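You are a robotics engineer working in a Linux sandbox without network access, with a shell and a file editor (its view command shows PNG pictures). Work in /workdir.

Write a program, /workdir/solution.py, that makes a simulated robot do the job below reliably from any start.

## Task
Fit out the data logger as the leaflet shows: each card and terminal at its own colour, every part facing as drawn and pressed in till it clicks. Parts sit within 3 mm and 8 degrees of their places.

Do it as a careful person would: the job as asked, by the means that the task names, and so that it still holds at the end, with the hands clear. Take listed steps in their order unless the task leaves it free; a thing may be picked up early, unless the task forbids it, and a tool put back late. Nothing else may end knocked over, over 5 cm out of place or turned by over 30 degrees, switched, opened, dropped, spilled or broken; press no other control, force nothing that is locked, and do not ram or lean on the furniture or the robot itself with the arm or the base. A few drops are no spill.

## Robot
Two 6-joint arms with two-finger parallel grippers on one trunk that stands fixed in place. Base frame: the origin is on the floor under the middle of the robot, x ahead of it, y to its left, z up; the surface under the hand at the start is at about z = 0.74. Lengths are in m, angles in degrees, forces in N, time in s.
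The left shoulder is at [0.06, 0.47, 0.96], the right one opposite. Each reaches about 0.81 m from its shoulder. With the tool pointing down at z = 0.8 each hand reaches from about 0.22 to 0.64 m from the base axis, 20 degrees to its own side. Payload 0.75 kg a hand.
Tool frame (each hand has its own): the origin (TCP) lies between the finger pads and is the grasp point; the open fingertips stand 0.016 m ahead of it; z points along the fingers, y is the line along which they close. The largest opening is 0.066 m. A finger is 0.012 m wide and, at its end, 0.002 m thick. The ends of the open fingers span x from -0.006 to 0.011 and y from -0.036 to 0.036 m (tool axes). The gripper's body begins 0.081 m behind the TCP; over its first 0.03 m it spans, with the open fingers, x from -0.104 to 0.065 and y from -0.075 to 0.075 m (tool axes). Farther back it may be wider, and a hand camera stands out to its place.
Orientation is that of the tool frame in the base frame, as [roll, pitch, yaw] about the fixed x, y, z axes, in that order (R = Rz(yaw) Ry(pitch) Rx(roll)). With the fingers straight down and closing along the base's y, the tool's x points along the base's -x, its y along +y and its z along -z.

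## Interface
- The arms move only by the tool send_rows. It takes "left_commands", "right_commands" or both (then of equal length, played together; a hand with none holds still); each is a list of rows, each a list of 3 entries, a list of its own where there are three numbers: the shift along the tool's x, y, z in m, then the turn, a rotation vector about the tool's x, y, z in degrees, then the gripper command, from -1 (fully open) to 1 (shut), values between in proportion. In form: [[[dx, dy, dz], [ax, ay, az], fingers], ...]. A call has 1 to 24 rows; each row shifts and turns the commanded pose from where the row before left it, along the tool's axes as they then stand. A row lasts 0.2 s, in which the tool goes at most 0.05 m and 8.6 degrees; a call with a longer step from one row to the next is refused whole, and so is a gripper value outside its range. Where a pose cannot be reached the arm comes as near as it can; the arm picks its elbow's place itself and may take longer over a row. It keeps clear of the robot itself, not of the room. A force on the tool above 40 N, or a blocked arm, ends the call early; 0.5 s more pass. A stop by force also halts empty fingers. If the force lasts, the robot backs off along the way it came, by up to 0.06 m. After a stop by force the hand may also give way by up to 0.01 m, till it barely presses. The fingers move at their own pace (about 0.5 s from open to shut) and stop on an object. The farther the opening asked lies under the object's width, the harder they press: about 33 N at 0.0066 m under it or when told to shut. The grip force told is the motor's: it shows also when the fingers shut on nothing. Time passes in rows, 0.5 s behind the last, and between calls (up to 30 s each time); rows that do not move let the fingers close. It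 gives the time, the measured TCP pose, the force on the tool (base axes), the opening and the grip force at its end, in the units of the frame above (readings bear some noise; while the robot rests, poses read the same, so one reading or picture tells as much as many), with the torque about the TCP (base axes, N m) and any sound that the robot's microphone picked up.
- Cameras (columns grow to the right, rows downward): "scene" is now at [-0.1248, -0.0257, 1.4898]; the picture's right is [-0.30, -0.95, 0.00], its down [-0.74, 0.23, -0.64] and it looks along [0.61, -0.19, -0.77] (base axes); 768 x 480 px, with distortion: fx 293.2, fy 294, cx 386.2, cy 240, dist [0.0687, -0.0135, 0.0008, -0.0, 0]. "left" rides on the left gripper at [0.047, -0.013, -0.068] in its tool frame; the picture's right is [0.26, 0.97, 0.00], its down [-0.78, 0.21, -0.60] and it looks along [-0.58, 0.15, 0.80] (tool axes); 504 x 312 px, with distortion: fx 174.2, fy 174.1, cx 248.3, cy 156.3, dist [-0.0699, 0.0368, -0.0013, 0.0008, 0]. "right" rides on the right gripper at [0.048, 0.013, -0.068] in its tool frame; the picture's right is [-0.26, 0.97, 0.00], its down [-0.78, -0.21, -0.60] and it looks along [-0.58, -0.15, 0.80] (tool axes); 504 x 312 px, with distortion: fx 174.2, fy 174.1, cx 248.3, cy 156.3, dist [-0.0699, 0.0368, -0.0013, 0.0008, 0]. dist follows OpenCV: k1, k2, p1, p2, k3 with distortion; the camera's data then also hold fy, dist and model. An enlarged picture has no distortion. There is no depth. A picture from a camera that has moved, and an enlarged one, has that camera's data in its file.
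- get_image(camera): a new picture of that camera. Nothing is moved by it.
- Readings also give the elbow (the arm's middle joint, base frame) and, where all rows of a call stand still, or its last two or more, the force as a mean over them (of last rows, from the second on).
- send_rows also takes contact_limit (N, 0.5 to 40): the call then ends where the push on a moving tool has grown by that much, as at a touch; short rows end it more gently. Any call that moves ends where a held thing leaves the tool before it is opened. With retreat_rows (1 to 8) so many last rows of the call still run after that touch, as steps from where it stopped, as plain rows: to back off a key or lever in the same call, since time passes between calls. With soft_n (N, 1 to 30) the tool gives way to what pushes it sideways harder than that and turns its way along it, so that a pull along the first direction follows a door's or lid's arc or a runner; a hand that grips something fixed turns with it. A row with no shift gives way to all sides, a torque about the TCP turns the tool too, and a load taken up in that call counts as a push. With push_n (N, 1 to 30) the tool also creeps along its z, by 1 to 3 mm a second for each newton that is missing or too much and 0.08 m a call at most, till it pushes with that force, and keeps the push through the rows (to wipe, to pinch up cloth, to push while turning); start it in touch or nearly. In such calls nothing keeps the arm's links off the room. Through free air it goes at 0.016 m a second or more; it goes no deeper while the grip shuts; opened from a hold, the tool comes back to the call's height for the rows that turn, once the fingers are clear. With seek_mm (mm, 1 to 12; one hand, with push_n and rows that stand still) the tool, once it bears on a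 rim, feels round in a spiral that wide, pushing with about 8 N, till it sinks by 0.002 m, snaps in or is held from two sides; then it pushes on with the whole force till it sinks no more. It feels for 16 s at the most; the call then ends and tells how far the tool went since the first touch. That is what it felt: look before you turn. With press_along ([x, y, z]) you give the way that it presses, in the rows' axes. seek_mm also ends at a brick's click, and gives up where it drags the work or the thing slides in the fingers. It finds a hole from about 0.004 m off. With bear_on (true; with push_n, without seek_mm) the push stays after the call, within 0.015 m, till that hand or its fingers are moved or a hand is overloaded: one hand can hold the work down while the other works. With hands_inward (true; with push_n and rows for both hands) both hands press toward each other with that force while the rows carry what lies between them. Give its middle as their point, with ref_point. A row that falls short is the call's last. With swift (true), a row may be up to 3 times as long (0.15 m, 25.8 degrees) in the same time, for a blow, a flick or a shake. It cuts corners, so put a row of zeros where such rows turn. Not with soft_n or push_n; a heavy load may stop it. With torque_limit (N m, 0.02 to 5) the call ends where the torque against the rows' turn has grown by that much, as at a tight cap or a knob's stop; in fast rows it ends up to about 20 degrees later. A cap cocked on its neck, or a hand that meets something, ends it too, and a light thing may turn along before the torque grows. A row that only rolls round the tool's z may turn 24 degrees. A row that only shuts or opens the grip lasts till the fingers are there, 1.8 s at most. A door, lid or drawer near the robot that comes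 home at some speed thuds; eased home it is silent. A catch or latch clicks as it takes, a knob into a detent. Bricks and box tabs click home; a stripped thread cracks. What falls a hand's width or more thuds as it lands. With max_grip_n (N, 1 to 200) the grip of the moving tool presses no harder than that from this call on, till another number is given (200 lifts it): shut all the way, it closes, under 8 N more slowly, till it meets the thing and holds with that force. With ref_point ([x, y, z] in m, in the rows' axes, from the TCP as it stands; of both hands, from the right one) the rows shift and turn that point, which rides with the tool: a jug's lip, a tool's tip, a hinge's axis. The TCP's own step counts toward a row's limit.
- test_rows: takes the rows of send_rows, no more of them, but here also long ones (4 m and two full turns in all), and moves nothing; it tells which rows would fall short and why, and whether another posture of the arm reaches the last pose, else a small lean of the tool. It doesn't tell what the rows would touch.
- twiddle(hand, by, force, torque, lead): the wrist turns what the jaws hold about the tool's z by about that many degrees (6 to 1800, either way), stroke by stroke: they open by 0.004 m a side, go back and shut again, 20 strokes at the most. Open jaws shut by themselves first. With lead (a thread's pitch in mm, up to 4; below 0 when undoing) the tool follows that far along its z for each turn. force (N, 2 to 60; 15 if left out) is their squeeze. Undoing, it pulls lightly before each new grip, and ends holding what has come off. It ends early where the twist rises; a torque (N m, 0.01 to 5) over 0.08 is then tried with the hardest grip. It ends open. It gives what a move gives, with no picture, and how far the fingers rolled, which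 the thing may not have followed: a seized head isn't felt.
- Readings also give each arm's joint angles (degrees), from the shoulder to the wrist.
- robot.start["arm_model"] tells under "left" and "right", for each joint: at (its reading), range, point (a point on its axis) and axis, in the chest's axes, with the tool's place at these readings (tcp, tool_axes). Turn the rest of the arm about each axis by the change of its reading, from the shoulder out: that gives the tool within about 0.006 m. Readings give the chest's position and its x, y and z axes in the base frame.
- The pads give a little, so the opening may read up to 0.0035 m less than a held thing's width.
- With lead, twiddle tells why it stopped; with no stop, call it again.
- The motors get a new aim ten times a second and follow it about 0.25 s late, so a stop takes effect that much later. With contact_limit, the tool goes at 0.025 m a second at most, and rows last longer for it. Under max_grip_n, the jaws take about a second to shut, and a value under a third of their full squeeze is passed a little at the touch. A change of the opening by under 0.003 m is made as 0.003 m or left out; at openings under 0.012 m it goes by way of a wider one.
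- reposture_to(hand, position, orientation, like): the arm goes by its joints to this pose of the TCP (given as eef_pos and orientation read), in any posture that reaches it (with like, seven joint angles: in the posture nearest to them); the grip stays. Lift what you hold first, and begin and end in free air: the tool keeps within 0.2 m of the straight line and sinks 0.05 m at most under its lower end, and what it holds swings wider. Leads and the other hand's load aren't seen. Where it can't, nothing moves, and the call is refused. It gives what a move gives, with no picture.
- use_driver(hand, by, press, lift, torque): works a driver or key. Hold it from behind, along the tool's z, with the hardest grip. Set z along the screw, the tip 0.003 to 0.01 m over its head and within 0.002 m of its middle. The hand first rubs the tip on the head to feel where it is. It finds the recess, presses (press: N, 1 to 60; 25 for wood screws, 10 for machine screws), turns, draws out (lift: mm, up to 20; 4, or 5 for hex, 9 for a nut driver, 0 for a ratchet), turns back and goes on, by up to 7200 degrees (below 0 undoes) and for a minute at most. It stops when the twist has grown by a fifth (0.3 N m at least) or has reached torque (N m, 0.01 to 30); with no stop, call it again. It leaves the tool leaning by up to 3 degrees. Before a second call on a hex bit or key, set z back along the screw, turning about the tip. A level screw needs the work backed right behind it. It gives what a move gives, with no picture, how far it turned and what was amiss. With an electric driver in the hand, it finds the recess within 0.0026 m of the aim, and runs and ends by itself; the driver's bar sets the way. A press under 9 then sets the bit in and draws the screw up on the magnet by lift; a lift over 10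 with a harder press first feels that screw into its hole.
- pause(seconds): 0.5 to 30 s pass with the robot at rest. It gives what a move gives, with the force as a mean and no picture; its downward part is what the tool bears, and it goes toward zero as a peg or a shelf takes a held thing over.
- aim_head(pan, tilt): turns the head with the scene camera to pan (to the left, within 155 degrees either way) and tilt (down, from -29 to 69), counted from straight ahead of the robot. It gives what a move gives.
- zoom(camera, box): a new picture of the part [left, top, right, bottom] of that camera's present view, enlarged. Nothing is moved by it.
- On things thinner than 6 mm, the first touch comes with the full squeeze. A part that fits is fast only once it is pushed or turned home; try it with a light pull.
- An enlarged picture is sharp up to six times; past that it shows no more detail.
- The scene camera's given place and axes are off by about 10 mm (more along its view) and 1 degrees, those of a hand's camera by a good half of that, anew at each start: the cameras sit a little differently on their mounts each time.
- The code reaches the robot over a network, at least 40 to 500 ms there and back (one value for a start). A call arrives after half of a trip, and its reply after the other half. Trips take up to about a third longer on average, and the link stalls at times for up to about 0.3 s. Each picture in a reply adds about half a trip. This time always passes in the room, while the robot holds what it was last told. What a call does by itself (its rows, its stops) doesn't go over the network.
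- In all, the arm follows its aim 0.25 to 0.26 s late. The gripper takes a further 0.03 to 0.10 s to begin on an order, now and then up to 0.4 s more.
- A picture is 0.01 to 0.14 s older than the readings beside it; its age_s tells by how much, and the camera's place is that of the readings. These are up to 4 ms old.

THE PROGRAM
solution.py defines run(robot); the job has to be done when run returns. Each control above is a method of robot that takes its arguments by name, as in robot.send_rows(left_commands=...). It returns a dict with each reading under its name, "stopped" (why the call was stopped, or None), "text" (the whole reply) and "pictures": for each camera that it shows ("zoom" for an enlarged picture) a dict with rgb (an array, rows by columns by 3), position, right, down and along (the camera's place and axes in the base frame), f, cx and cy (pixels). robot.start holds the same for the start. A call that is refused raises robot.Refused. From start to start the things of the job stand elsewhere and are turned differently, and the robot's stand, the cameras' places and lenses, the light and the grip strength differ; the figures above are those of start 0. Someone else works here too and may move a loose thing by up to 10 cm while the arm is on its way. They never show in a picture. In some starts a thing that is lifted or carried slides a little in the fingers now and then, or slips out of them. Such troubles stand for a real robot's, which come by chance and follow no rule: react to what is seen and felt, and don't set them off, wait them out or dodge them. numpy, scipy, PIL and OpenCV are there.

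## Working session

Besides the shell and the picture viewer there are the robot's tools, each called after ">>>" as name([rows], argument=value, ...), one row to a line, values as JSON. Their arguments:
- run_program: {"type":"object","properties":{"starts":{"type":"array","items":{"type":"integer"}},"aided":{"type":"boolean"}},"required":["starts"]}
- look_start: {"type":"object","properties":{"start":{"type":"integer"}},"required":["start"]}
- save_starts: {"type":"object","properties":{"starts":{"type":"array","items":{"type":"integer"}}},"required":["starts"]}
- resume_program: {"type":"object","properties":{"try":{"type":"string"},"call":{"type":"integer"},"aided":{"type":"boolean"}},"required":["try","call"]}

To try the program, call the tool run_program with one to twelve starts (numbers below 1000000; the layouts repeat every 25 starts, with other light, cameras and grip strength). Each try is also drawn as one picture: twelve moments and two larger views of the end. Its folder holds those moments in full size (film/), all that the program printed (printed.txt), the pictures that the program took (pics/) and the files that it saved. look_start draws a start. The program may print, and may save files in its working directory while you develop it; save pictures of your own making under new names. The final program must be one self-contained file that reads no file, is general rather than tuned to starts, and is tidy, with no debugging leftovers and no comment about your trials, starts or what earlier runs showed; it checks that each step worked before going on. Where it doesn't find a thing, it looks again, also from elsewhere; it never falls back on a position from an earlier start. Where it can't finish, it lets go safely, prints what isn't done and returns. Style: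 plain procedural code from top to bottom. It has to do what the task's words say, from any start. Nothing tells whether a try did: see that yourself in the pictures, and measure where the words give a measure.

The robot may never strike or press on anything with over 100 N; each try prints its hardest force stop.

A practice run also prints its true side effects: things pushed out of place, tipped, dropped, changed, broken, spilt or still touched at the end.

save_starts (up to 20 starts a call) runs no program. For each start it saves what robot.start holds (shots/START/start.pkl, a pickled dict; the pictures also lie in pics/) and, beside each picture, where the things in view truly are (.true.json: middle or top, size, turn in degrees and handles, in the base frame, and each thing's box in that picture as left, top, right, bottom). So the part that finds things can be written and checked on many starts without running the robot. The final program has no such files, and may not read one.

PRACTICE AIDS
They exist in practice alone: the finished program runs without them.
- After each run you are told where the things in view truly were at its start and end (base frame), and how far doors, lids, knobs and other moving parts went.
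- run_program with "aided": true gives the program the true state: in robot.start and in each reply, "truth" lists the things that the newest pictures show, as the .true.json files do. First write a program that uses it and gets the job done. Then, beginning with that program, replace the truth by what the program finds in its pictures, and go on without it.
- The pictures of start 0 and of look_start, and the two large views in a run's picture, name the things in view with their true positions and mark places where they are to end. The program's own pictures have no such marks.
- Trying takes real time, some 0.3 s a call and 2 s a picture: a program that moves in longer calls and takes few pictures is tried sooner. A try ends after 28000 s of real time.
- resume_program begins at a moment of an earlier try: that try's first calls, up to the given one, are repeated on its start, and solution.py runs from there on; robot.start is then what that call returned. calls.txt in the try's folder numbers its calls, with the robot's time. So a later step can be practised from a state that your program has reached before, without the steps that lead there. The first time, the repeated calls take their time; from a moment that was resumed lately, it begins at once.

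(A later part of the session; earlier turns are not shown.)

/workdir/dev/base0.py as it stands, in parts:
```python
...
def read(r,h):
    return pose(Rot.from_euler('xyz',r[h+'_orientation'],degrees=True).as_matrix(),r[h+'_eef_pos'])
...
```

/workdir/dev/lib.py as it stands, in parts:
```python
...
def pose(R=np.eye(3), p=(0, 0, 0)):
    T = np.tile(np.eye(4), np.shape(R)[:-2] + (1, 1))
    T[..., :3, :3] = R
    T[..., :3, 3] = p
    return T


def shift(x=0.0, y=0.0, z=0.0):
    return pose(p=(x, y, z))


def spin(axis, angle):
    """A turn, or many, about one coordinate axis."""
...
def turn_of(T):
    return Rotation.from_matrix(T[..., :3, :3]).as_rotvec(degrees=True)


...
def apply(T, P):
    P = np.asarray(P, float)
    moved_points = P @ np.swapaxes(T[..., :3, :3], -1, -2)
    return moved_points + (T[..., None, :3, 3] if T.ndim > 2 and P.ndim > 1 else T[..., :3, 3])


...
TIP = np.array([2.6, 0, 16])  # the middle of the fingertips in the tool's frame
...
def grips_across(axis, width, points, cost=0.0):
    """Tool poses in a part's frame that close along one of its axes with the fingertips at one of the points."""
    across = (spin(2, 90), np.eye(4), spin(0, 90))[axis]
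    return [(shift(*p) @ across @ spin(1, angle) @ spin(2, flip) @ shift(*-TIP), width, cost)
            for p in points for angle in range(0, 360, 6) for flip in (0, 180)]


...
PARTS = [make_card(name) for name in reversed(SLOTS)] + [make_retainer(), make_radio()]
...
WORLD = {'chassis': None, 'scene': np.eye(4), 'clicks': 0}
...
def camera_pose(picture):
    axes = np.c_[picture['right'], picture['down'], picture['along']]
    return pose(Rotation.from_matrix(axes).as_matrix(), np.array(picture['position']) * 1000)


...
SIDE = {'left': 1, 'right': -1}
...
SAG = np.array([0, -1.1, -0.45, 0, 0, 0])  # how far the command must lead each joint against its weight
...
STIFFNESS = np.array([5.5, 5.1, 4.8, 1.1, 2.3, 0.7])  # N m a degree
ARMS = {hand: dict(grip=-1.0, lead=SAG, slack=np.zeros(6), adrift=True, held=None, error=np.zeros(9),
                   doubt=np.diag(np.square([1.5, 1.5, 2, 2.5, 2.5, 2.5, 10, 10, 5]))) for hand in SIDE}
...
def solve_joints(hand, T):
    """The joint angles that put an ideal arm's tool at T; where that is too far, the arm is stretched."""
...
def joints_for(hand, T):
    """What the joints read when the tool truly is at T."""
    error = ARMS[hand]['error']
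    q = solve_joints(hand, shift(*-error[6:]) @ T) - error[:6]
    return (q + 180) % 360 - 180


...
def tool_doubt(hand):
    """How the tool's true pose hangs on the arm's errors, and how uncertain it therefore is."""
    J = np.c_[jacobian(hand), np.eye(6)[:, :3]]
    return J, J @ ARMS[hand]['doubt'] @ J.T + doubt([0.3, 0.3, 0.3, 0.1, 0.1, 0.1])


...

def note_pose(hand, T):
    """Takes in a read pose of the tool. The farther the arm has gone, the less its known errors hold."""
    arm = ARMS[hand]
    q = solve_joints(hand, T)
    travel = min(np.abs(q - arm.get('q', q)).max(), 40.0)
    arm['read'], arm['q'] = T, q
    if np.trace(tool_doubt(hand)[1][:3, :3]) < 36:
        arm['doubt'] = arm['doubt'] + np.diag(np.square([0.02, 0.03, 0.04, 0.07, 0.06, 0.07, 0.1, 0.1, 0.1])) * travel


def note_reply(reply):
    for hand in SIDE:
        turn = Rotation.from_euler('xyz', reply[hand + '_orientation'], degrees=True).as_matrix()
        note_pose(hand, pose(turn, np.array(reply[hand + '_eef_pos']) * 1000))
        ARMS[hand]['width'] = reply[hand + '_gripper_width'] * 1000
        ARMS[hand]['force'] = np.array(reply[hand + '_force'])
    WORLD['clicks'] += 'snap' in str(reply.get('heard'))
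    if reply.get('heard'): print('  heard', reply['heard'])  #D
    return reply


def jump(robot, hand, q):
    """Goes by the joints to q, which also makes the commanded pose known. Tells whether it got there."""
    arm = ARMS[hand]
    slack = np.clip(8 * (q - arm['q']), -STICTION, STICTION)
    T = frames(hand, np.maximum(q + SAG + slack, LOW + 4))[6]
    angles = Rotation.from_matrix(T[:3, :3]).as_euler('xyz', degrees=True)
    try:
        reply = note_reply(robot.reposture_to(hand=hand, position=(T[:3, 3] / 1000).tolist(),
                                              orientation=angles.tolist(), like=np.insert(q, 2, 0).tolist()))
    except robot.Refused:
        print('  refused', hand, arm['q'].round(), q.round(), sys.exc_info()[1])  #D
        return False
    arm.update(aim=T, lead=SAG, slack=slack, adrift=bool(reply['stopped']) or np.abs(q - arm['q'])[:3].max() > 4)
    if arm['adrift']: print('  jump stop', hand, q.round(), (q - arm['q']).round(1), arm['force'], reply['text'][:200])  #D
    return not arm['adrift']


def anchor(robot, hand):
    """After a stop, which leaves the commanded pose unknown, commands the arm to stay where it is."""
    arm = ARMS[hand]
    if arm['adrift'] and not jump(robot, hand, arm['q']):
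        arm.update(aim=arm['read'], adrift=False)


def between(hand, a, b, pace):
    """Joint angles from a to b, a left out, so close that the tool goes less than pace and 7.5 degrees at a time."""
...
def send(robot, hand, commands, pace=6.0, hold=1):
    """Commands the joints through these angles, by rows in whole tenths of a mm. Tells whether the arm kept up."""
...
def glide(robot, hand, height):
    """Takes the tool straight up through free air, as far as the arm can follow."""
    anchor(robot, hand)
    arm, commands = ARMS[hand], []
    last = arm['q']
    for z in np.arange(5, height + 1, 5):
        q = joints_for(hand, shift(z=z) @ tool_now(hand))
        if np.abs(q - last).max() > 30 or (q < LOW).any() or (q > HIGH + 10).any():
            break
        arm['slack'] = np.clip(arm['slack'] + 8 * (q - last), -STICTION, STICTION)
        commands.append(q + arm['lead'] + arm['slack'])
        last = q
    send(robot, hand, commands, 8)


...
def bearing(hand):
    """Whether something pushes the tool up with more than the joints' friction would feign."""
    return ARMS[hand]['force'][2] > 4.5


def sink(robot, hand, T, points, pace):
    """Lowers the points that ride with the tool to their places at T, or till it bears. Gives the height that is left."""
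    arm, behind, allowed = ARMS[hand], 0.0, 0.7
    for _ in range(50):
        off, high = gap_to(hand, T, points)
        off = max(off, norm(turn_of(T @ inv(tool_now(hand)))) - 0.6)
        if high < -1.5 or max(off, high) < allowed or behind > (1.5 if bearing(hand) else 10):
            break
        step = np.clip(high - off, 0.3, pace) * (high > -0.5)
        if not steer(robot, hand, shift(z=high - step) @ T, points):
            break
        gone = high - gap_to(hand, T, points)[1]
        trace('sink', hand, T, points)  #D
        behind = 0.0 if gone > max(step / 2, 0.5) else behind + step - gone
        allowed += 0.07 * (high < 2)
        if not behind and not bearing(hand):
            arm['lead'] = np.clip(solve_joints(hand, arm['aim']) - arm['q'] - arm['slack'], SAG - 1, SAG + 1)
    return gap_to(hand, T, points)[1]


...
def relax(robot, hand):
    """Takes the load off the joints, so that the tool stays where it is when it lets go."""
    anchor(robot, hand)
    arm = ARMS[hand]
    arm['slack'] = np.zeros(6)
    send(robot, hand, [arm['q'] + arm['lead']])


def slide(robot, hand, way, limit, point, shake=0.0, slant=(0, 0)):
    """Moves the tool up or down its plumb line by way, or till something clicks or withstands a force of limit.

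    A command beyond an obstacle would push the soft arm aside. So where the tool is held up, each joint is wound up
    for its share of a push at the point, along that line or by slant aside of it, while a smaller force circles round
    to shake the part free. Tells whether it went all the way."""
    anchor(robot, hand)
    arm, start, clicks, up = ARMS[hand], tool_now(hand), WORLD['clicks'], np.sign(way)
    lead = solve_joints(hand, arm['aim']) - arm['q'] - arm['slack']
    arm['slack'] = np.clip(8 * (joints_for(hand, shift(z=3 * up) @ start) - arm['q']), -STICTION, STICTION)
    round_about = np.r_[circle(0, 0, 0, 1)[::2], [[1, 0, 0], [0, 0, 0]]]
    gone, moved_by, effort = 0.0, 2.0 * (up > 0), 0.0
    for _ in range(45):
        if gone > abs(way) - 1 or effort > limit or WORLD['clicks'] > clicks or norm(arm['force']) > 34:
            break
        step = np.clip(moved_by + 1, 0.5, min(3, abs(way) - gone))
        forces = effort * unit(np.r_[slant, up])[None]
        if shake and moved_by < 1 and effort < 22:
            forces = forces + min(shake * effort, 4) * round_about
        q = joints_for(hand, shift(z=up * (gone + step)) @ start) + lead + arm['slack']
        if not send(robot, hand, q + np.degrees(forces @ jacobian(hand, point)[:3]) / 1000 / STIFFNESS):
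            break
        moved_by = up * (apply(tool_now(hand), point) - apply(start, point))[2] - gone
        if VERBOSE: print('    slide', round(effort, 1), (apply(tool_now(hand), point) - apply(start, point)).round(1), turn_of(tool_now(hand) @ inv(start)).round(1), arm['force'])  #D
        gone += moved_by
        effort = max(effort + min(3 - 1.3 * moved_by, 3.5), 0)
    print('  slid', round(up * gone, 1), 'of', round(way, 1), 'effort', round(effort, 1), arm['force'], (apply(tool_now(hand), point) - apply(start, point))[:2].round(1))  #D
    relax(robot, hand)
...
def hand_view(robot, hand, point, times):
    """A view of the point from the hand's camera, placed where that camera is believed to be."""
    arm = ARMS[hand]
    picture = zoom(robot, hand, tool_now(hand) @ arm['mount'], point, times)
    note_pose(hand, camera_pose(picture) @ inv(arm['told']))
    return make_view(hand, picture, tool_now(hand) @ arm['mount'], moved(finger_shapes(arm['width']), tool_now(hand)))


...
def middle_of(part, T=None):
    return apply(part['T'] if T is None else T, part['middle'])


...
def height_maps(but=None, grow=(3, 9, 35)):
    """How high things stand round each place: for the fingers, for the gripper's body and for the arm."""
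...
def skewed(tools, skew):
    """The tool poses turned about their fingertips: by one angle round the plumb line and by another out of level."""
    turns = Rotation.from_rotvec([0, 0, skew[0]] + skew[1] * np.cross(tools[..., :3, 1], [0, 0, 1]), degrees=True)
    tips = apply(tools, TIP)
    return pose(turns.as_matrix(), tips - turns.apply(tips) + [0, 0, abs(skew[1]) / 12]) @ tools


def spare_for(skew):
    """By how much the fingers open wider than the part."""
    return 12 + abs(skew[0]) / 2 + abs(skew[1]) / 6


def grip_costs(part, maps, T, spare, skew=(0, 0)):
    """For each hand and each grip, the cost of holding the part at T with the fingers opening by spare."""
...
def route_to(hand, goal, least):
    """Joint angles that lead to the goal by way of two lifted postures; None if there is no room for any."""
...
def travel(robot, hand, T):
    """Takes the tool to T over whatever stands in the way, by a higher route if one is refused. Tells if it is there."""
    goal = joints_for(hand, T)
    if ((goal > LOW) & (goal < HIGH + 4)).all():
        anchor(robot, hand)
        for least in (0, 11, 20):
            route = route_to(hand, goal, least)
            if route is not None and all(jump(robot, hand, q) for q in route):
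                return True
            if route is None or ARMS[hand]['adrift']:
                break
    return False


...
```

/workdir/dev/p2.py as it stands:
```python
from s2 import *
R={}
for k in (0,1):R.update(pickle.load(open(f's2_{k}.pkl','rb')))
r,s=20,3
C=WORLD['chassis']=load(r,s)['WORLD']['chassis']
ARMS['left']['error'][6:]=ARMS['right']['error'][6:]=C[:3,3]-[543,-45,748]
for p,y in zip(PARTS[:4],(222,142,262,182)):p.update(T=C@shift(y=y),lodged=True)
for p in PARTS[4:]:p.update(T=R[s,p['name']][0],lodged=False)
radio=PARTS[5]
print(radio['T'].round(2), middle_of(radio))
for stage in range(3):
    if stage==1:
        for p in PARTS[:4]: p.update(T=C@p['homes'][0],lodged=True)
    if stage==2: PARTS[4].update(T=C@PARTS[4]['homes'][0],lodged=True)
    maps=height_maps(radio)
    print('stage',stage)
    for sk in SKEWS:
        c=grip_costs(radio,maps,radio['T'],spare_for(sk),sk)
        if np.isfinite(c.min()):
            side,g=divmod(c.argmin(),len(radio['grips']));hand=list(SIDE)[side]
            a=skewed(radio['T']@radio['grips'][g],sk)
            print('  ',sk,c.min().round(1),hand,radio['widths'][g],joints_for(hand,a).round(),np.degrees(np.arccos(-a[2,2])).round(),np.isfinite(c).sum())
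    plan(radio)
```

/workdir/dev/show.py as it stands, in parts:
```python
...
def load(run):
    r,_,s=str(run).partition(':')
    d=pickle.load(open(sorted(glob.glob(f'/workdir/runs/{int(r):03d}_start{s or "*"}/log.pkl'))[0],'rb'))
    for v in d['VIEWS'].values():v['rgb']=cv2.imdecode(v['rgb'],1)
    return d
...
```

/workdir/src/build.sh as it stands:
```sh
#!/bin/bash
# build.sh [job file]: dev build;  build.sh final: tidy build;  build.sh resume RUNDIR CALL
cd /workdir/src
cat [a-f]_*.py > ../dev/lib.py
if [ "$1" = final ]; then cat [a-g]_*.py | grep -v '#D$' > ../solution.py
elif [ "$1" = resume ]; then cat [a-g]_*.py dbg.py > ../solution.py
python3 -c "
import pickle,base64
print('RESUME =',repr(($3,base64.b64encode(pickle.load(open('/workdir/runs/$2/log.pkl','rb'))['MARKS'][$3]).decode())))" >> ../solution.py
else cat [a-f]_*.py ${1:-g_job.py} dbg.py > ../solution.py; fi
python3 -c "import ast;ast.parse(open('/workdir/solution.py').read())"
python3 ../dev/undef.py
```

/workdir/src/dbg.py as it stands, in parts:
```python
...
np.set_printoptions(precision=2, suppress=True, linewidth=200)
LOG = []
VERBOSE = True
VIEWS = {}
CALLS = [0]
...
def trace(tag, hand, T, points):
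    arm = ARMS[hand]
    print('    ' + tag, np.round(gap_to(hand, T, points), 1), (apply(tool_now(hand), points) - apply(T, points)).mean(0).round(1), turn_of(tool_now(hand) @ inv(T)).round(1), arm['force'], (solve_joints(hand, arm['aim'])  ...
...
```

```bash
cd /workdir; python3 - <<'E'
import pickle
d=pickle.load(open('shots/0/start.pkl','rb'))
m=d['arm_model']['right']
for j in (m['joints'] if 'joints' in m else m): print(j if not isinstance(j,str) else (j,m[j]))
E
cd dev; python3 p2.py
```

```text
('at', [25.39, 9.55, 0.0, 88.13, 0.0, 83.23, 25.15])
('range', [[-175.0, 175.0], [-104.0, 70.0], [0.0, 0.0], [2.0, 178.0], [-175.0, 175.0], [-105.0, 126.0], [-175.0, 175.0]])
('point', [[0.06, -0.47, -0.0481], [0.06, -0.47, 0.0], [0.06, -0.47, 0.0], [0.158, -0.4235, 0.286], [0.3371, -0.3385, 0.2592], [0.4266, -0.296, 0.2458], [0.4251, -0.2967, 0.1411]])
('axis', [[0.0, 0.0, 1.0], [-0.4287, 0.9034, 0.0], [0.0, 0.0, 0.0], [-0.4287, 0.9034, 0.0], [0.8953, 0.4249, -0.1338], [-0.4287, 0.9034, 0.0], [-0.0145, -0.0068, -0.9999]])
('slides', [False, False, False, False, False, False, False])
('tcp', [0.4238, -0.2974, 0.0461])
('tool_axes', [[-0.9999, -0.0032, 0.0137], [-0.0033, 1.0, -0.0068], [-0.0137, -0.0068, -0.9999]])
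[[ -0.09  -1.     0.   684.93]
 [  1.    -0.09   0.   -74.3 ]
 [ -0.     0.     1.   740.05]
 [  0.     0.     0.     1.  ]] [684.97 -74.29 752.05]
stage 0
  plan radio module inf inf (0, 0) home
stage 1
  plan radio module inf inf (0, 0) home
stage 2
  plan radio module inf inf (0, 0) home
```

```bash
cd /workdir/src; python3 - <<'E'
import re
def sub(f,a,b,n=1):
    s=open(f).read(); assert s.count(a)>=1,(f,a); 
    if n==1: assert s.count(a)==1,(f,a,s.count(a))
    open(f,'w').write(s.replace(a,b))
sub('d_arms.py',"dict(grip=-1.0, lead=SAG, slack","dict(grip=-1.0, slack")
sub('d_arms.py','''def note_pose(hand, T):
    """Takes in a read pose of the tool. The farther the arm has gone, the less its known errors hold."""
    arm = ARMS[hand]
    q = solve_joints(hand, T)
    travel = min(np.abs(q - arm.get('q', q)).max(), 40.0)
    arm['read'], arm['q'] = T, q
    if np.trace(tool_doubt(hand)[1][:3, :3]) < 36:
        arm['doubt'] = arm['doubt'] + np.diag(np.square([0.02, 0.03, 0.04, 0.07, 0.06, 0.07, 0.1, 0.1, 0.1])) * travel


def note_reply(reply):
    for hand in SIDE:
        turn = Rotation.from_euler('xyz', reply[hand + '_orientation'], degrees=True).as_matrix()
        note_pose(hand, pose(turn, np.array(reply[hand + '_eef_pos']) * 1000))
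        ARMS[hand]['width'] = reply[hand + '_gripper_width'] * 1000
        ARMS[hand]['force'] = np.array(reply[hand + '_force'])
''','''def note_reply(reply):
    """Takes in the readings. The farther an arm has gone, the less its known errors hold."""
    drift = np.diag(np.square([0.02, 0.03, 0.04, 0.07, 0.06, 0.07, 0.1, 0.1, 0.1]))
    for hand, arm in ARMS.items():
        turn = Rotation.from_euler('xyz', reply[hand + '_orientation'], degrees=True).as_matrix()
        T = pose(turn, np.array(reply[hand + '_eef_pos']) * 1000)
        q = solve_joints(hand, T)
        way = min(np.abs(q - arm.get('q', q)).max(), 40.0)
        arm.update(read=T, q=q, width=reply[hand + '_gripper_width'] * 1000, force=np.array(reply[hand + '_force']))
        if np.trace(tool_doubt(hand)[1][:3, :3]) < 36:
            arm['doubt'] = arm['doubt'] + drift * way
''')
sub('e_see.py',"    note_pose(hand, camera_pose(picture) @ inv(arm['told']))\n","    EXTRA.append((hand, CALLS[0], arm['read'], camera_pose(picture), arm['told']))  #D\n")
sub('dbg.py',"LOG = []\n","LOG = []\nEXTRA = []\n")
sub('d_arms.py','''def jump(robot, hand, q):
    """Goes by the joints to q, which also makes the commanded pose known. Tells whether it got there."""''','''def jump(robot, hand, q):
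    """Goes by the joints to q, which also makes the commanded pose known; or by rows. Tells whether it got there."""''')
sub('d_arms.py','''sys.exc_info()[1])  #D
        return False
    arm.update(aim=T, lead=SAG, slack=slack,''','''sys.exc_info()[1])  #D
        arm['slack'] = slack
        return not arm['adrift'] and send(robot, hand, [q + SAG + slack], 25)
    arm.update(aim=T, slack=slack,''')
sub('d_arms.py',"reply['text'][:200])  #D","reply['stopped'])  #D",2)
sub('d_arms.py',"commands.append(q + arm['lead'] + arm['slack'])","commands.append(q + SAG + arm['slack'])")
sub('d_arms.py','''        if not behind and not bearing(hand):
            arm['lead'] = np.clip(solve_joints(hand, arm['aim']) - arm['q'] - arm['slack'], SAG - 1, SAG + 1)
''','')
sub('d_arms.py',"arm, behind, allowed = ARMS[hand], 0.0, 0.7","behind, allowed = 0.0, 0.7")
sub('d_arms.py',"[arm['q'] + arm['lead']]","[arm['q'] + SAG]")
sub('d_arms.py',"    lead = solve_joints(hand, arm['aim']) - arm['q'] - arm['slack']\n","")
sub('d_arms.py',"@ start) + lead + arm['slack']","@ start) + SAG + arm['slack']")
sub('f_plan.py','''        anchor(robot, hand)
        for least in (0, 11, 20):
            route = route_to(hand, goal, least)
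            if route is not None and all(jump(robot, hand, q) for q in route):
                return True
            if route is None or ARMS[hand]['adrift']:
                break
''','''        for least in (0, 11, 20):
            anchor(robot, hand)
            route = route_to(hand, goal, least)
            if route is None:
                break
            if all(jump(robot, hand, q) for q in route):
                return True
''')
sub('f_plan.py',"by a higher route if one is refused. Tells if it is there.","by a higher route if one fails. Tells if it is there.")
E
grep -n "lead'" *.py; cd ../dev; cat > p3.py <<'E'
from s2 import *
import lib
R={}
for k in (0,1):R.update(pickle.load(open(f's2_{k}.pkl','rb')))
def state(r,s,stage):
    C=WORLD['chassis']=load(r,s)['WORLD']['chassis']
    ARMS['left']['error'][6:]=ARMS['right']['error'][6:]=C[:3,3]-[543,{0:-45,3:-45,5:-45,8:-45,7:-95}.get(s,5),748]
    for p,y in zip(PARTS[:4],(222,142,262,182)):p.update(T=C@shift(y=y),lodged=True)
    for p in PARTS[4:]:p.update(T=R[s,p['name']][0],lodged=False)
    for p in PARTS[:stage]: p.update(T=C@p['homes'][0],lodged=True)
if __name__=='__main__':
  radio=PARTS[5]
  g=[(shift(11, 0, z) @ spin(2, a) @ G, width, cost) for z in (36,43) for a in range(0, 180, 10) for G, width, cost in grips_across(0, 8, [(0, 0, 0)], 5.0) if G[2, 2] < -0.3]
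  radio['grips']=np.r_[radio['grips'],[x[0] for x in g]];radio['widths']=np.r_[radio['widths'],[8]*len(g)];radio['costs']=np.r_[radio['costs'],[5]*len(g)]
  for r,s,k,stages in ((20,3,5,(0,4,5)),(19,5,4,(4,)),(20,8,5,(5,))):
    for stage in stages:
        state(r,s,stage);part=PARTS[k];maps=height_maps(part);print('start',s,'stage',stage,middle_of(part),turn_of(part['T']))
        for sk in product((0,-28,28,-42,42),(0,-20,20,-32,32,-45,45)):
            c=grip_costs(part,maps,part['T'],spare_for(sk),sk)
            if np.isfinite(c.min()):
                side,g=divmod(c.argmin(),len(part['grips']));hand=list(SIDE)[side]
                a=skewed(part['T']@part['grips'][g],sk)
                print('  ',sk,c.min().round(1),hand,part['widths'][g],apply(part['grips'][g],TIP).round(),joints_for(hand,a).round(),np.degrees(np.arccos(-a[2,2])).round(),np.isfinite(c).sum())
E
../src/build.sh; time python3 p3.py
```

```text
t4.py:24:                c = q0 + arm['lead'] + d
t4.py:40:            print(hand, xyz, 'lead', lead, 'q', q0, 'z', apply(T0, TIP))
unused globals ['make_card', 'make_terminal']
start 3 stage 0 [684.97 -74.29 752.05] [ 0.12  0.18 95.1 ]
   (0, -32) 11.8 right 8.0 [11.  0. 43.] [  33.   65.   46.    8.   18. -146.] 51.0 3
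   (0, -45) 14.5 right 8.0 [11. -0. 43.] [  30.   66.   45.   36.   22. -161.] 52.0 4
   (-28, -32) 16.7 right 8.0 [11.  0. 43.] [  33.   66.   42.    6.   23. -145.] 48.0 1
   (-28, -45) 19.1 right 8.0 [11.  0. 43.] [  30.   66.   46.   37.   21. -165.] 52.0 4
   (28, -32) 17.0 right 8.0 [11. -0. 43.] [  32.   67.   41.   12.   25. -152.] 48.0 1
   (28, -45) 19.5 right 8.0 [11.  0. 36.] [  31.   67.   45.   28.   20. -154.] 51.0 3
   (-42, -32) 19.0 right 8.0 [11.  0. 43.] [  32.   66.   43.   11.   22. -154.] 49.0 2
   (-42, -45) 21.3 right 8.0 [11.  0. 43.] [  32.   65.   46.   12.   19. -138.] 51.0 6
   (42, -32) 19.1 right 8.0 [11. -0. 43.] [  32.   66.   44.   16.   21. -161.] 50.0 1
   (42, -45) 21.7 right 8.0 [11.  0. 43.] [  33.   65.   49.   11.   14. -139.] 53.0 3
start 3 stage 4 [684.97 -74.29 752.05] [ 0.12  0.18 95.1 ]
   (-42, -45) 22.8 right 8.0 [11. -0. 43.] [ 30.  65.  51.  63.  15. 158.] 58.0 1
   (42, -45) 22.2 right 8.0 [11. -0. 43.] [ 28.  66.  47.  58.  22. 162.] 56.0 1
start 3 stage 5 [684.97 -74.29 752.05] [ 0.12  0.18 95.1 ]
   (-42, -45) 23.0 right 8.0 [11. -0. 43.] [ 30.  65.  51.  63.  15. 158.] 58.0 1
   (42, -45) 22.6 right 8.0 [11. -0. 43.] [ 28.  66.  47.  58.  22. 162.] 56.0 1
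start 5 stage 4 [ 666.27 -258.6   750.65] [ 0.87 14.7   9.85]
   (0, -32) 7.9 right 14 [ 0. 20.  5.] [ 18.  62.  46.   7.  55. -86.] 18.0 19
   (0, 32) 7.9 right 14 [ 0. 20.  5.] [18. 62. 46.  7. 55. 93.] 18.0 16
   (-28, -20) 10.0 right 14 [ 0. 20.  5.] [ 11.  61.  54.  41.  50. -86.] 37.0 21
   (-28, 20) 9.9 right 14 [ 0. 20.  5.] [ 12.  61.  51.  32.  52. 102.] 31.0 18
   (-28, -32) 14.9 right 14 [ 0. 66.  5.] [ 25.  65.  38.  -4.  59. -46.] 18.0 1
   (-28, 32) 14.3 right 14 [ 0. 66.  5.] [ 25.  64.  41.  -4.  58. 134.] 18.0 1
   (28, -20) 12.3 right 14 [  0. -66.   5.] [ 21.  65.  42. -27.  63. -96.] 27.0 2
   (28, 20) 11.7 right 14 [  0. -66.   5.] [ 22.  65.  44. -34.  62.  89.] 33.0 4
   (28, -32) 13.4 right 14 [  0. -66.   5.] [  10.   63.   43.    9.   61. -122.] 15.0 4
   (28, 32) 15.0 right 14 [ 0. 54.  5.] [23. 66. 37. -1. 61. 75.] 16.0 2
   (-42, 0) 9.1 right 14 [ 0. 54.  5.] [ 11.  63.  54.  54.  51. 107.] 46.0 13
   (-42, -20) 11.8 right 14 [ 0. 20.  5.] [ 15.  59.  54.  22.  47. -57.] 27.0 28
   (-42, 20) 11.8 right 14 [ 0. 20.  5.] [ 15.  58.  56.  23.  46. 122.] 27.0 24
   (42, -20) 12.6 right 14 [  0. -66.   5.] [  20.   60.   54.  -29.   51. -105.] 29.0 9
   (42, 20) 12.6 right 14 [  0. -66.   5.] [ 20.  60.  53. -29.  52.  74.] 29.0 10
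   (42, -32) 14.7 right 14 [  0. -66.   5.] [  14.   57.   57.   -4.   46. -125.] 20.0 5
   (42, 32) 14.8 right 14 [  0. -66.   5.] [ 15.  55.  61. -13.  41.  62.] 25.0 5
start 8 stage 5 [ 688.47 -257.25  752.32] [-45.43 -97.55  97.71]
   (0, 0) 0.4 right 36.0 [ 0.  0. 12.] [ 14.  57.  60.  21.  38. 139.] 30.0 50
   (0, -20) 5.0 right 20.4 [-6.  0. 10.] [ 21.  60.  53. -16.  44. -97.] 27.0 56
   (0, 20) 5.0 right 20.4 [-6.  0. 10.] [ 21.  60.  52. -15.  45.  83.] 27.0 55
   (0, -32) 7.3 right 20.4 [-6.  0. 10.] [  13.   57.   60.   24.   36. -133.] 32.0 30
   (0, 32) 7.3 right 20.4 [-6.  0. 10.] [13. 57. 59. 24. 37. 47.] 32.0 23
   (0, -45) 12.2 right 8.0 [11.  0. 43.] [ 23.  52.  68. -25.  38.  -4.] 28.0 2
   (-28, 0) 5.0 right 36.0 [ 0.  0. 13.] [19. 56. 62. -7. 33. 11.] 30.0 18
   (-28, -20) 11.1 right 36.0 [ 0.  0. 12.] [ 25.  65.  42. -28.  57.  23.] 30.0 20
   (-28, 20) 10.5 right 36.0 [ 0.  0. 12.] [  25.   64.   46.  -28.   55. -156.] 30.0 25
   (-28, -32) 14.1 right 8.0 [11.  0. 43.] [ 22.  52.  67. -20.  39.  21.] 27.0 6
   (-28, 32) 13.9 right 8.0 [11.  0. 43.] [15. 56. 58. 10. 50. -1.] 19.0 13
   (28, 0) 5.9 right 20.4 [-6.  0. 10.] [  26.   61.   54.  -38.   45. -110.] 36.0 18
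   (28, -20) 9.5 right 20.4 [-6.  0. 10.] [  18.   56.   62.   -1.   33. -137.] 30.0 21
   (28, 20) 9.5 right 20.4 [-6.  0. 10.] [17. 56. 60. -1. 34. 43.] 30.0 16
   (28, -32) 13.9 right 8.0 [11.  0. 43.] [ 15.  56.  58.  11.  50. -60.] 19.0 12
   (28, 32) 13.9 right 8.0 [11.  0. 43.] [ 15.  55.  59.  11.  49. 119.] 19.0 7
   (-42, 0) 7.4 right 36.0 [ 0.  0. 12.] [  22.   56.   61.  -20.   37. -143.] 30.0 43
   (-42, -20) 11.9 right 36.0 [ 0.  0. 12.] [  16.   54.   68.   13.   26. -166.] 33.0 49
   (-42, 20) 11.8 right 36.0 [ 0.  0. 12.] [16. 54. 67. 12. 27. 15.] 33.0 42
   (-42, -32) 16.2 right 8.0 [11.  0. 43.] [  17.   56.   56.    3.   53. -162.] 15.0 19
   (-42, 32) 16.2 right 8.0 [11.  0. 43.] [18. 53. 63.  0. 43. 20.] 21.0 15
   (42, 0) 7.9 right 20.4 [-6.  0. 10.] [  22.   59.   57.  -23.   41. -135.] 30.0 13
   (42, -20) 12.0 right 20.4 [-6.  0. 10.] [  16.   56.   63.   11.   32. -162.] 31.0 18
   (42, 20) 12.0 right 20.4 [-6.  0. 10.] [15. 56. 61. 11. 33. 18.] 31.0 10
   (42, -32) 16.4 right 8.0 [11.  0. 43.] [ 13.  59.  53.  19.  56. -79.] 21.0 11
   (42, 32) 16.5 right 8.0 [11.  0. 43.] [ 14.  60.  50.  11.  59. 107.] 15.0 5
real	0m2.000s
user	0m2.072s
sys	0m0.085s
```

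```bash
cd /workdir; for s in 7 2; do echo "#### $s"; awk '/== card retainer/{f=1} /== radio/{f=0} f' runs/026_start$s/printed.txt | grep -v "bearings\|scores\|travel\|chassis alone" | tail -n 62 | cut -c1-150; done
```

```text
#### 7
 [166]  seen [-0.1  0.3  0.7  0.6  1.   0.1] [0.69] 0.68
    sink [ 1.3 13.5] [-0.1  1.3 13.5] [-0.4 -0.6  0.1] [-5.6 -2.   2.1] [-0.2 -0.4 -0.8  0.   0.  -0.2]
    sink [0.2 5.5] [0.2 0.  5.5] [-0.4 -0.2  0.1] [-5.9 -2.7  2.5] [-0.2 -0.5 -0.6  0.2 -0.2 -0. ]
    sink [0.4 0.6] [0.2 0.4 0.6] [ 0.  -0.2 -0.1] [-5.  -2.5  1.4] [-0.2 -0.4 -0.7  0.1 -0.1 -0.2]
    sink [ 0.5 11.9] [-0.2  0.5 11.9] [0.  0.2 0. ] [-6.8 -4.2  2.2] [-0.2 -0.6 -0.5 -0.1 -0.3  0.1]
    sink [0.3 8.5] [-0.   0.3  8.5] [-0.1  0.3 -0. ] [-6.  -4.2  2.2] [-0.2 -0.7 -0.2 -0.1 -0.6  0.3]
    sink [0.1 4.4] [-0.1 -0.1  4.4] [0.  0.4 0.2] [-6.7 -3.9  1.9] [-0.1 -0.6 -0.2 -0.2 -0.6  0.6]
    sink [0.4 0.8] [0.2 0.3 0.8] [ 0.1 -0.1 -0.3] [-4.4 -2.7  1.7] [-0.1 -0.6 -0.2 -0.3 -0.5  0.2]
    sink [0.5 0.7] [0.3 0.4 0.7] [ 0.1 -0.1 -0.3] [-3.6 -2.8  2. ] [-0.1 -0.6 -0.1 -0.3 -0.4  0.1]
  at grip [0.3 0.4 0.7] [ 0.1 -0.1 -0.3]
  gripped 12.7 of 14
 [168]  held [ 1.3  0.   0.5  0.  -0.1 -0.3] 0.8
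  misfit [ 2.  31.7] [-0.8  0.3 -0.4]
    sink [1.7 2.2] [-1.3 -0.9  3.4] [-0.9  0.9 -0.1] [-7.3 -2.4  0.8] [-0.3 -0.4 -0.8  0.5 -0.1 -0.3]
    sink [0.8 2.8] [0.3 0.4 3.2] [-0.3  0.4  0.3] [-4.1 -1.1  0.7] [-0.3 -0.4 -0.6  0.3 -0.  -0. ]
    sink [1.6 0.9] [ 1.2 -0.4  1.3] [-0.3  0.3  0.2] [-2.5 -1.4  0.2] [-0.2 -0.4 -0.7  0.4  0.1 -0. ]
    sink [ 1.2 -2.1] [-0.4 -0.7 -1.4] [-0.5  0.8  0.4] [-9.7 -4.5 -0.7] [-0.1 -0.6 -0.5  0.5 -0.1 -0.2]
 [170]  held [ 0.1  0.  -0.1  0.2  0.  -0.1] 0.83
  misfit [ 2.  15.1] [-0.4  0.5  0.3]
    sink [0.9 1.3] [ 0.4 -0.5  2.1] [-0.6  0.5  0.3] [-8.6 -4.1  0.2] [-0.2 -0.8 -0.3  0.6 -0.5 -0.5]
    sink [1.9 1.5] [ 1.2 -0.3  2.2] [-0.6  0.2  0.5] [-3.2 -1.9  0.4] [-0.2 -0.7 -0.   0.9 -0.5 -0.5]
    sink [0.9 0.1] [ 0.  -0.5  0.2] [-0.   0.5  0.6] [-10.   -4.6   0.8] [-0.1 -0.6 -0.8  0.3  0.   0.2]
    sink [ 0.9 -1.2] [-0.1 -0.4 -1. ] [-0.   0.5  0.5] [-9.7 -3.4 -0.3] [ 0.  -0.7 -0.8  0.2 -0.1  0.4]
    feel [1.4 3.7] [ 1.  -0.1  3.8] [-0.   0.5  0.4] [-3.1 -1.2  0.8] [ 0.1 -0.6 -0.5  0.1 -0.3  0.2]
    feel [1.8 1. ] [ 1.3 -0.8  1.3] [-0.2  0.5  0.3] [-9.6 -3.9 -0.2] [ 0.2 -0.6 -0.6  0.2 -0.1  0.2]
    feel [2.4 1.2] [ 2.  -0.8  1.5] [-0.2  0.4  0.2] [-2.  -1.4  1.6] [ 0.2 -0.5 -0.5  0.3 -0.2 -0. ]
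    feel [ 2.2 -0.9] [ 1.9 -0.1 -0.6] [-0.2  0.2  0.2] [0.8 1.1 1.7] [ 0.2 -0.3 -0.8  0.3  0.4  0. ]
 [172]  held [ 0.   0.  -0.  -0.   0.   0.1] 0.83
  misfit [0.6 4.1] [-0.2  0.4 -0. ]
    sink [2.5 2.2] [ 2.3 -0.8  2.6] [-0.3  0.3  0. ] [-0.5 -1.3  1.7] [ 0.2 -0.1 -0.9  0.3  0.3 -0.2]
    sink [ 2. -0.] [ 1.8 -0.8  0.5] [-0.4  0.6 -0. ] [-3.5 -3.5  1.6] [ 0.3 -0.4 -0.7  0.4  0.4 -0.6]
    sink [2.3 0.3] [ 2.  -0.7  0.5] [-0.1  0.5  0.1] [3.5 0.9 1.4] [ 0.4 -0.3 -0.7  0.2  0.5 -0.5]
    sink [1.9 0.1] [ 1.5 -0.7  0.4] [-0.2  0.7  0.2] [-8.  -4.1  2.1] [ 0.4 -0.4 -0.5  0.2  0.3 -0.7]
    sink [ 2.5 -0. ] [ 1.8 -0.8  0.2] [-0.1  0.5  0.4] [5.8 1.7 4.9] [ 0.6 -0.5 -0.4  0.1  0.4 -0.4]
    sink [ 2.2 -0. ] [ 1.6 -0.7  0.2] [-0.1  0.5  0.3] [-2.4 -1.1  3.7] [ 0.6 -0.4 -0.6 -0.   0.6 -0.4]
    sink [ 2.1 -0.1] [ 1.6 -0.7  0.2] [-0.2  0.6  0.3] [-4.4 -2.9  4.6] [ 0.7 -0.3 -0.5  0.   0.5 -0.5]
    sink [ 1.8 -0.2] [ 1.3 -0.9  0.3] [-0.4  0.6  0.3] [-3.7 -1.6  2.4] [ 0.7 -0.2 -0.6  0.1  0.5 -0.8]
    sink [ 2.3 -0.3] [ 1.7 -0.4 -0.1] [-0.1  0.4  0.5] [6.6 0.7 5.9] [ 0.8 -0.3 -0.5 -0.1  0.5 -0.4]
  sunk to [ 2.3 -0.3] [6.6 0.7 5.9]
-- call 628 cpu 85
  found card retainer 0.76 [579.8 -70.9 836.8] [-0. -0. -0.] True inf
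    sink [ 1.1 10.4] [-0.2  1.  10.4] [0.9 0.2 0.6] [-7.3 -5.7  1.5] [ 0.1 -0.4 -0.9 -0.5 -0.3  0.8]
    sink [1.7 5.5] [ 1.7 -0.   5.5] [ 0.6  0.2 -0.1] [-7.1 -4.8  0.4] [ 0.2 -0.5 -0.6 -0.5 -0.4  0.3]
    sink [1.9 2.8] [ 1.9 -0.5  2.8] [ 0.2  0.2 -0.2] [-4.4 -2.7  1.6] [ 0.3 -0.4 -0.6 -0.4 -0.1  0.2]
    sink [1.3 2. ] [1.  0.8 2. ] [ 0.1  0.2 -0. ] [-0.7 -0.6  1.3] [ 0.3 -0.5 -0.5 -0.5  0.   0.2]
    sink [0.4 1.1] [0.3 0.2 1.1] [-0.5 -0.  -0.1] [-5.  -4.2  0.4] [ 0.1 -0.4 -0.7  0.4  0.2 -0.5]
    sink [2.  1.2] [-0.8  1.8  1.2] [-0.2  0.2  0.4] [-5.3 -3.   0.1] [-0.1 -0.4 -0.6 -0.1  0.2  0.2]
    sink [ 1.8 -1. ] [-1.5  1.1 -1. ] [-0.4  0.6  0.2] [-6.  -4.3  0.4] [-0.1 -0.6 -0.6 -0.1 -0.   0.1]
    sink [ 1.9 -1.1] [-1.6  0.9 -1.1] [-0.4  0.6  0.2] [-7.1 -5.1  0.3] [-0.2 -0.6 -0.5 -0.1 -0.4  0.1]
    sink [ 1.5 -1.1] [ 1.3  0.8 -1.1] [-0.3  0.1 -0. ] [3.  0.9 1.6] [-0.2 -0.7 -0.3  0.2  0.  -0.2]
    sink [ 0.6 -2.5] [-0.4 -0.4 -2.5] [-0.6  0.5  0.1] [-5.9 -3.2  0.2] [-0.2 -0.7 -0.6  0.3  0.1 -0. ]
    sink [ 0.7 10.4] [-0.1 -0.7 10.4] [-0.6  0.5  0.1] [-5.2 -3.4  0.9] [-0.2 -0.4 -0.6  0.3 -0.2  0. ]
    sink [0.9 7.7] [-0.3 -0.9  7.7] [-0.6  0.7  0.1] [-4.8 -4.3  1. ] [-0.1 -0.5 -0.5  0.4 -0.5 -0. ]
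    sink [0.8 6.2] [ 0.6 -0.5  6.2] [-0.6  0.5  0. ] [-3.7 -2.9  1.5] [-0.1 -0.4 -0.6  0.5 -0.4 -0.1]
    sink [0.8 4. ] [0.7 0.5 4. ] [-0.3  0.8  0. ] [-7.7 -5.4  2. ] [-0.  -0.5 -0.3  0.2 -0.5  0. ]
    sink [1.2 3.9] [1.  0.8 3.9] [-0.3  0.7  0. ] [-3.4 -1.   2.6] [-0.  -0.3 -0.2  0.1 -0.4  0. ]
    sink [1.8 3.6] [1.4 1.1 3.6] [-0.1  0.5  0. ] [-0.1 -1.1  3.7] [ 0.  -0.2 -0.3 -0.1  0.   0.1]
    sink [1.9 3.4] [1.5 1.1 3.4] [-0.2  0.4  0. ] [-1.6 -1.1  5.5] [-0.  -0.1 -0.3 -0.   0.3  0. ]
  touched right [1.5 1.1 0.4] [ 0.35  0.35 -0.87]
  heard snap
    slide 0.0 [ 0.2 -0.2 -1.1] [ 0.1 -0.1 -0.1] [3.3 1.9 9.1]
  slid -1.1 of -7.4 effort 1.6 [3.3 1.9 9.1] [ 0.2 -0.2]
#### 2
    sink [1. 1.] [-0.5  0.2  1.2] [ 0.1  0.4 -0.4] [ 2.9 -1.8 -2. ] [ 0.1 -1.9 -0.4  0.5 -0.3 -0.1]
    sink [ 1.4 -0.7] [ 1.4  0.3 -0.6] [-0.  0.  0.] [11.7 -3.9 -2.2] [ 0.2 -1.9 -0.7  0.3  0.2  0.2]
    sink [ 2.4 -2.5] [-1.8 -0.7 -2.2] [ 0.2  0.4 -0.4] [-2.2  0.5 -3. ] [ 0.  -1.9 -0.8  0.4  0.1  0.1]
 [452]  held [ 0.  -0.2 -0.6 -0.1 -0.2  0. ] 0.74
  misfit [ 1.7 12.9] [ 0.4  0.4 -0.1]
    sink [2.2 1.3] [-1.9 -0.3  1.6] [ 0.2  0.3 -0.2] [-5.6  3.1  0.8] [-0.1 -0.7 -0.3  0.6 -0.2 -0.1]
    sink [0.6 1.9] [-0.5  0.   2.1] [ 0.1  0.2 -0.1] [-2.5  1.4  1.1] [-0.1 -0.6 -0.2  0.7 -0.3 -0.3]
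    sink [0.4 0.2] [-0.3  0.1  0.4] [ 0.1  0.2 -0.1] [-3.   1.7  0.8] [-0.1 -0.7 -0.   0.8 -0.5 -0.5]
    feel [0.6 2.9] [-0.5 -0.2  3.1] [ 0.1  0.3 -0. ] [-3.2  0.5  1.4] [-0.1 -0.8  0.1  0.9 -0.6 -0.8]
    feel [0.9 1.4] [ 0.5 -0.3  1.9] [-0.4  0.1  0.3] [ 3.3 -0.1  3.2] [-0.1 -0.6 -0.4  0.2 -0.2 -0.3]
    feel [1.3 1.4] [ 0.7 -0.4  2. ] [-0.5  0.1  0.4] [0.5 1.  4.1] [ 0.1 -0.4 -0.5 -0.1 -0.1 -0.4]
    feel [1.3 1.4] [ 0.8 -0.4  2. ] [-0.5  0.   0.4] [-5.5  3.3  4.6] [ 0.1 -0.3 -0.5 -0.4 -0.1 -0.5]
    feel [1.  1.5] [ 0.6 -0.4  2. ] [-0.4 -0.1  0.2] [-5.5  2.3  6.3] [ 0.1 -0.3 -0.4 -0.5 -0.1 -0.4]
    feel [0.9 1.6] [ 0.6 -0.3  1.8] [-0.2 -0.2  0.2] [ 5.5 -1.7  5.7] [ 0.1 -0.2 -0.3 -0.5 -0.  -0.5]
    feel [0.8 1.5] [ 0.5 -0.3  1.7] [-0.2 -0.2  0.2] [ 5.2 -1.5  5. ] [ 0.1 -0.2 -0.5 -0.6  0.2 -0.3]
    feel [0.8 1.5] [ 0.5 -0.3  1.7] [-0.2 -0.2  0.2] [-0.5  0.4  6.9] [ 0.1 -0.2 -0.5 -0.7  0.2 -0.2]
    feel [0.8 1.4] [ 0.5 -0.3  1.8] [-0.2 -0.3  0.2] [-6.2  3.9  6.3] [ 0.1 -0.1 -0.5 -0.8  0.1 -0. ]
    feel [0.8 1.5] [ 0.5 -0.3  1.7] [-0.1 -0.3  0.2] [-2.3  1.5  6.1] [-0.  -0.1 -0.4 -0.8  0.2 -0. ]
    feel [ 0.8 -0.7] [ 0.   0.8 -0.2] [ 0.4 -0.4 -0. ] [-0.1 -0.6  2. ] [-0.1 -0.2 -0.3 -0.3  0.3 -0.1]
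 [453] [454]  held [-0.4  0.  -0.2 -0.8 -1.6 -0. ] 0.72
  misfit [2.8 3.3] [-1.3 -0.9  0.6]
    slide 0.0 [-0.  -0.1  1.3] [0.  0.2 0.1] [-2.7  0.3 -2.7]
    slide 1.3 [ 2.9 -1.   6.3] [-0.3 -0.5  0.2] [11.1 -4.6 -2.6]
    slide 0 [ 2.9 -1.   6.4] [-0.3 -0.5  0.2] [ 7.8 -2.5 -3. ]
    slide 2.9 [ 2.8 -1.8 10.2] [-0.6 -0.3  0.1] [ 1.  -0.9 -3.4]
  slid 10.2 of 7.9 effort 0.9 [ 1.  -0.9 -3.4] [ 2.8 -1.8]
 [456]  held [-0.   0.2  0.3 -0.1 -0.2  0.1] 0.67
  misfit [ 9.9 22.6] [-2.9 -2.   1.2]
    sink [3.2 4. ] [2.3 0.6 5.5] [-1.2 -0.8  0.7] [-1.   0.5 -1.2] [ 0.1 -1.4 -1.1 -0.   0.4  0.6]
    sink [1.6 2.9] [0.7 1.2 3.5] [-0.4 -0.1  0.3] [-6.6  2.2  0.8] [ 0.2 -0.3 -0.9  0.1  0.1  0.2]
    sink [ 1.3 -0.4] [-1.   0.  -0.2] [-0.1  0.2  0.2] [-8.6  4.4  1.6] [ 0.1 -0.3 -1.4  0.   0.2  0.2]
    sink [ 0.9 -1.2] [ 0.3 -0.4 -1. ] [-0.1  0.1  0.4] [-11.1   4.4   1.2] [ 0.  -0.3 -1.4 -0.1  0.5  0.1]
    sink [ 0.5 -1.6] [ 0.4 -0.2 -1.4] [ 0.2 -0.1 -0. ] [-10.    3.8   1. ] [ 0.  -0.5 -0.9  0.3  0.3 -0.1]
 [458]  held [ 0.1 -0.1 -0.2 -0.   0.1  0.1] 0.74
  misfit [ 1.9 13.9] [ 0.5 -0.1  0. ]
    sink [ 2.8 -1.2] [-2.1 -0.2 -0.6] [ 0.5  0.3 -0.6] [-10.    4.9   1.4] [-0.1 -0.7 -0.6  0.4  0.1 -0. ]
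    sink [ 2.7 -0.6] [-1.8 -0.4 -0.1] [ 0.4  0.3 -0.7] [-11.3   3.9  -0.2] [-0.1 -0.8 -0.2  0.7 -0.5 -0.3]
    sink [ 1.1 -0.5] [-0.2 -0.7 -0.2] [ 0.3 -0.1 -0.5] [-7.5  3.1  1.9] [-0.2 -0.7 -0.2  0.7 -0.3 -0.1]
    sink [1.2 0.1] [0.9 0.1 0.3] [ 0.2  0.  -0.3] [-6.3  2.6  1.4] [-0.1 -0.7 -0.2  0.8 -0.2 -0.2]
    sink [ 1.2 -1. ] [ 0.8  0.5 -0.8] [ 0.2  0.2 -0.2] [-6.1  2.2  1.9] [-0.1 -0.6 -0.3  0.8 -0.1 -0.2]
    sink [ 1. -2.] [ 0.8  0.2 -1.7] [ 0.2  0.3 -0.2] [-7.9  4.7  0.6] [-0.  -0.8 -0.1  0.8 -0.1 -0.4]
    feel [0.7 1.7] [0.5 0.1 1.8] [ 0.1  0.4 -0.2] [-5.2  3.5  1.3] [ 0.  -0.6 -0.3  0.7 -0.1 -0.4]
    feel [0.9 2. ] [ 0.4 -0.3  2. ] [-0.   0.2 -0.3] [-2.4  0.8  1.8] [ 0.  -0.5 -0.3  0.6 -0.2 -0.4]
    feel [0.9 1.9] [ 0.4 -0.5  2.1] [-0.1  0.2 -0.3] [-4.7  2.4  2.9] [ 0.  -0.4 -0.2  0.5 -0.3 -0.5]
    feel [1.2 1.6] [ 0.3 -1.   2.2] [-0.4  0.3 -0.3] [0.5 0.8 5.9] [ 0.1 -0.3 -0.3 -0.  -0.3 -0.3]
    feel [1.2 1.6] [ 0.4 -1.   2.2] [-0.4  0.3 -0.2] [-0.4  0.9  5.1] [ 0.  -0.2 -0.5 -0.3  0.  -0.2]
    feel [1.2 1.6] [ 0.  -0.9  1.9] [-0.2  0.2 -0.5] [ 2.7 -0.4  5.6] [ 0.  -0.4 -0.1 -0.3 -0.3 -0.2]
    feel [1.3 1.4] [ 0.1 -1.   1.7] [-0.2  0.2 -0.5] [ 2.2 -1.2  5.4] [-0.  -0.5 -0.  -0.5 -0.3 -0.1]
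    feel [1.3 1.3] [ 0.2 -1.   1.6] [-0.2  0.2 -0.4] [-3.   1.1  6.1] [ 0.  -0.4 -0.2 -0.7 -0.2  0.1]
    feel [1.2 1.2] [ 0.2 -0.9  1.4] [ 0.1  0.2 -0.4] [-8.3  4.7  5.5] [-0.1 -0.4  0.  -0.4 -0.4 -0.2]
    feel [1.2 1.2] [ 0.2 -0.9  1.4] [ 0.1  0.2 -0.4] [-4.6  1.5  5.5] [-0.2 -0.4  0.  -0.5 -0.2 -0.2]
    feel [ 1.8 -3.5] [-1.1  0.8 -2.5] [ 0.8  0.5 -0.4] [-5.7  0.5  1.9] [-0.3 -0.3 -0.4  0.1  0.  -0.6]
 [459]  held [ 0.   0.1 -0.1 -0.2  0.5 -0.2] 0.73
  misfit [ 0.6 -1.1] [ 1.3  0.5 -0.1]
    sink [ 1.1 -0.4] [-0.7  0.7  0.4] [ 0.6  0.5 -0.1] [ 2.8 -1.1  3.5] [-0.4  0.  -0.8 -0.   0.3 -0.6]
    sink [ 1.  -0.6] [-0.6  0.6  0.1] [ 0.5  0.7 -0.1] [-6.4  2.9  5.1] [-0.4  0.1 -0.6  0.3 -0.  -1.2]
  heard snap
    sink [ 1.  -0.9] [-0.5  0.4 -0.8] [ 0.1  0.5 -0.4] [-9.7  4.5  5.7] [-0.3 -0.1 -0.4  0.1 -0.3 -1.1]
    sink [ 1.2 -1. ] [-0.6  0.3 -0.9] [ 0.1  0.5 -0.5] [-10.3   4.9   6.4] [-0.2 -0.2 -0.3  0.1 -0.6 -1.2]
    sink [ 1.1 -1. ] [-0.5  0.3 -0.9] [ 0.1  0.5 -0.5] [-10.4   4.7   5.8] [-0.1 -0.2 -0.2  0.1 -0.8 -1.3]
    sink [ 0.8 -1.1] [-0.3  0.3 -1. ] [ 0.1  0.4 -0.4] [-3.6  3.4  9. ] [-0.1 -0.1 -0.4  0.  -0.7 -1.2]
  sunk to [ 0.8 -1.1] [-3.6  3.4  9. ]
```

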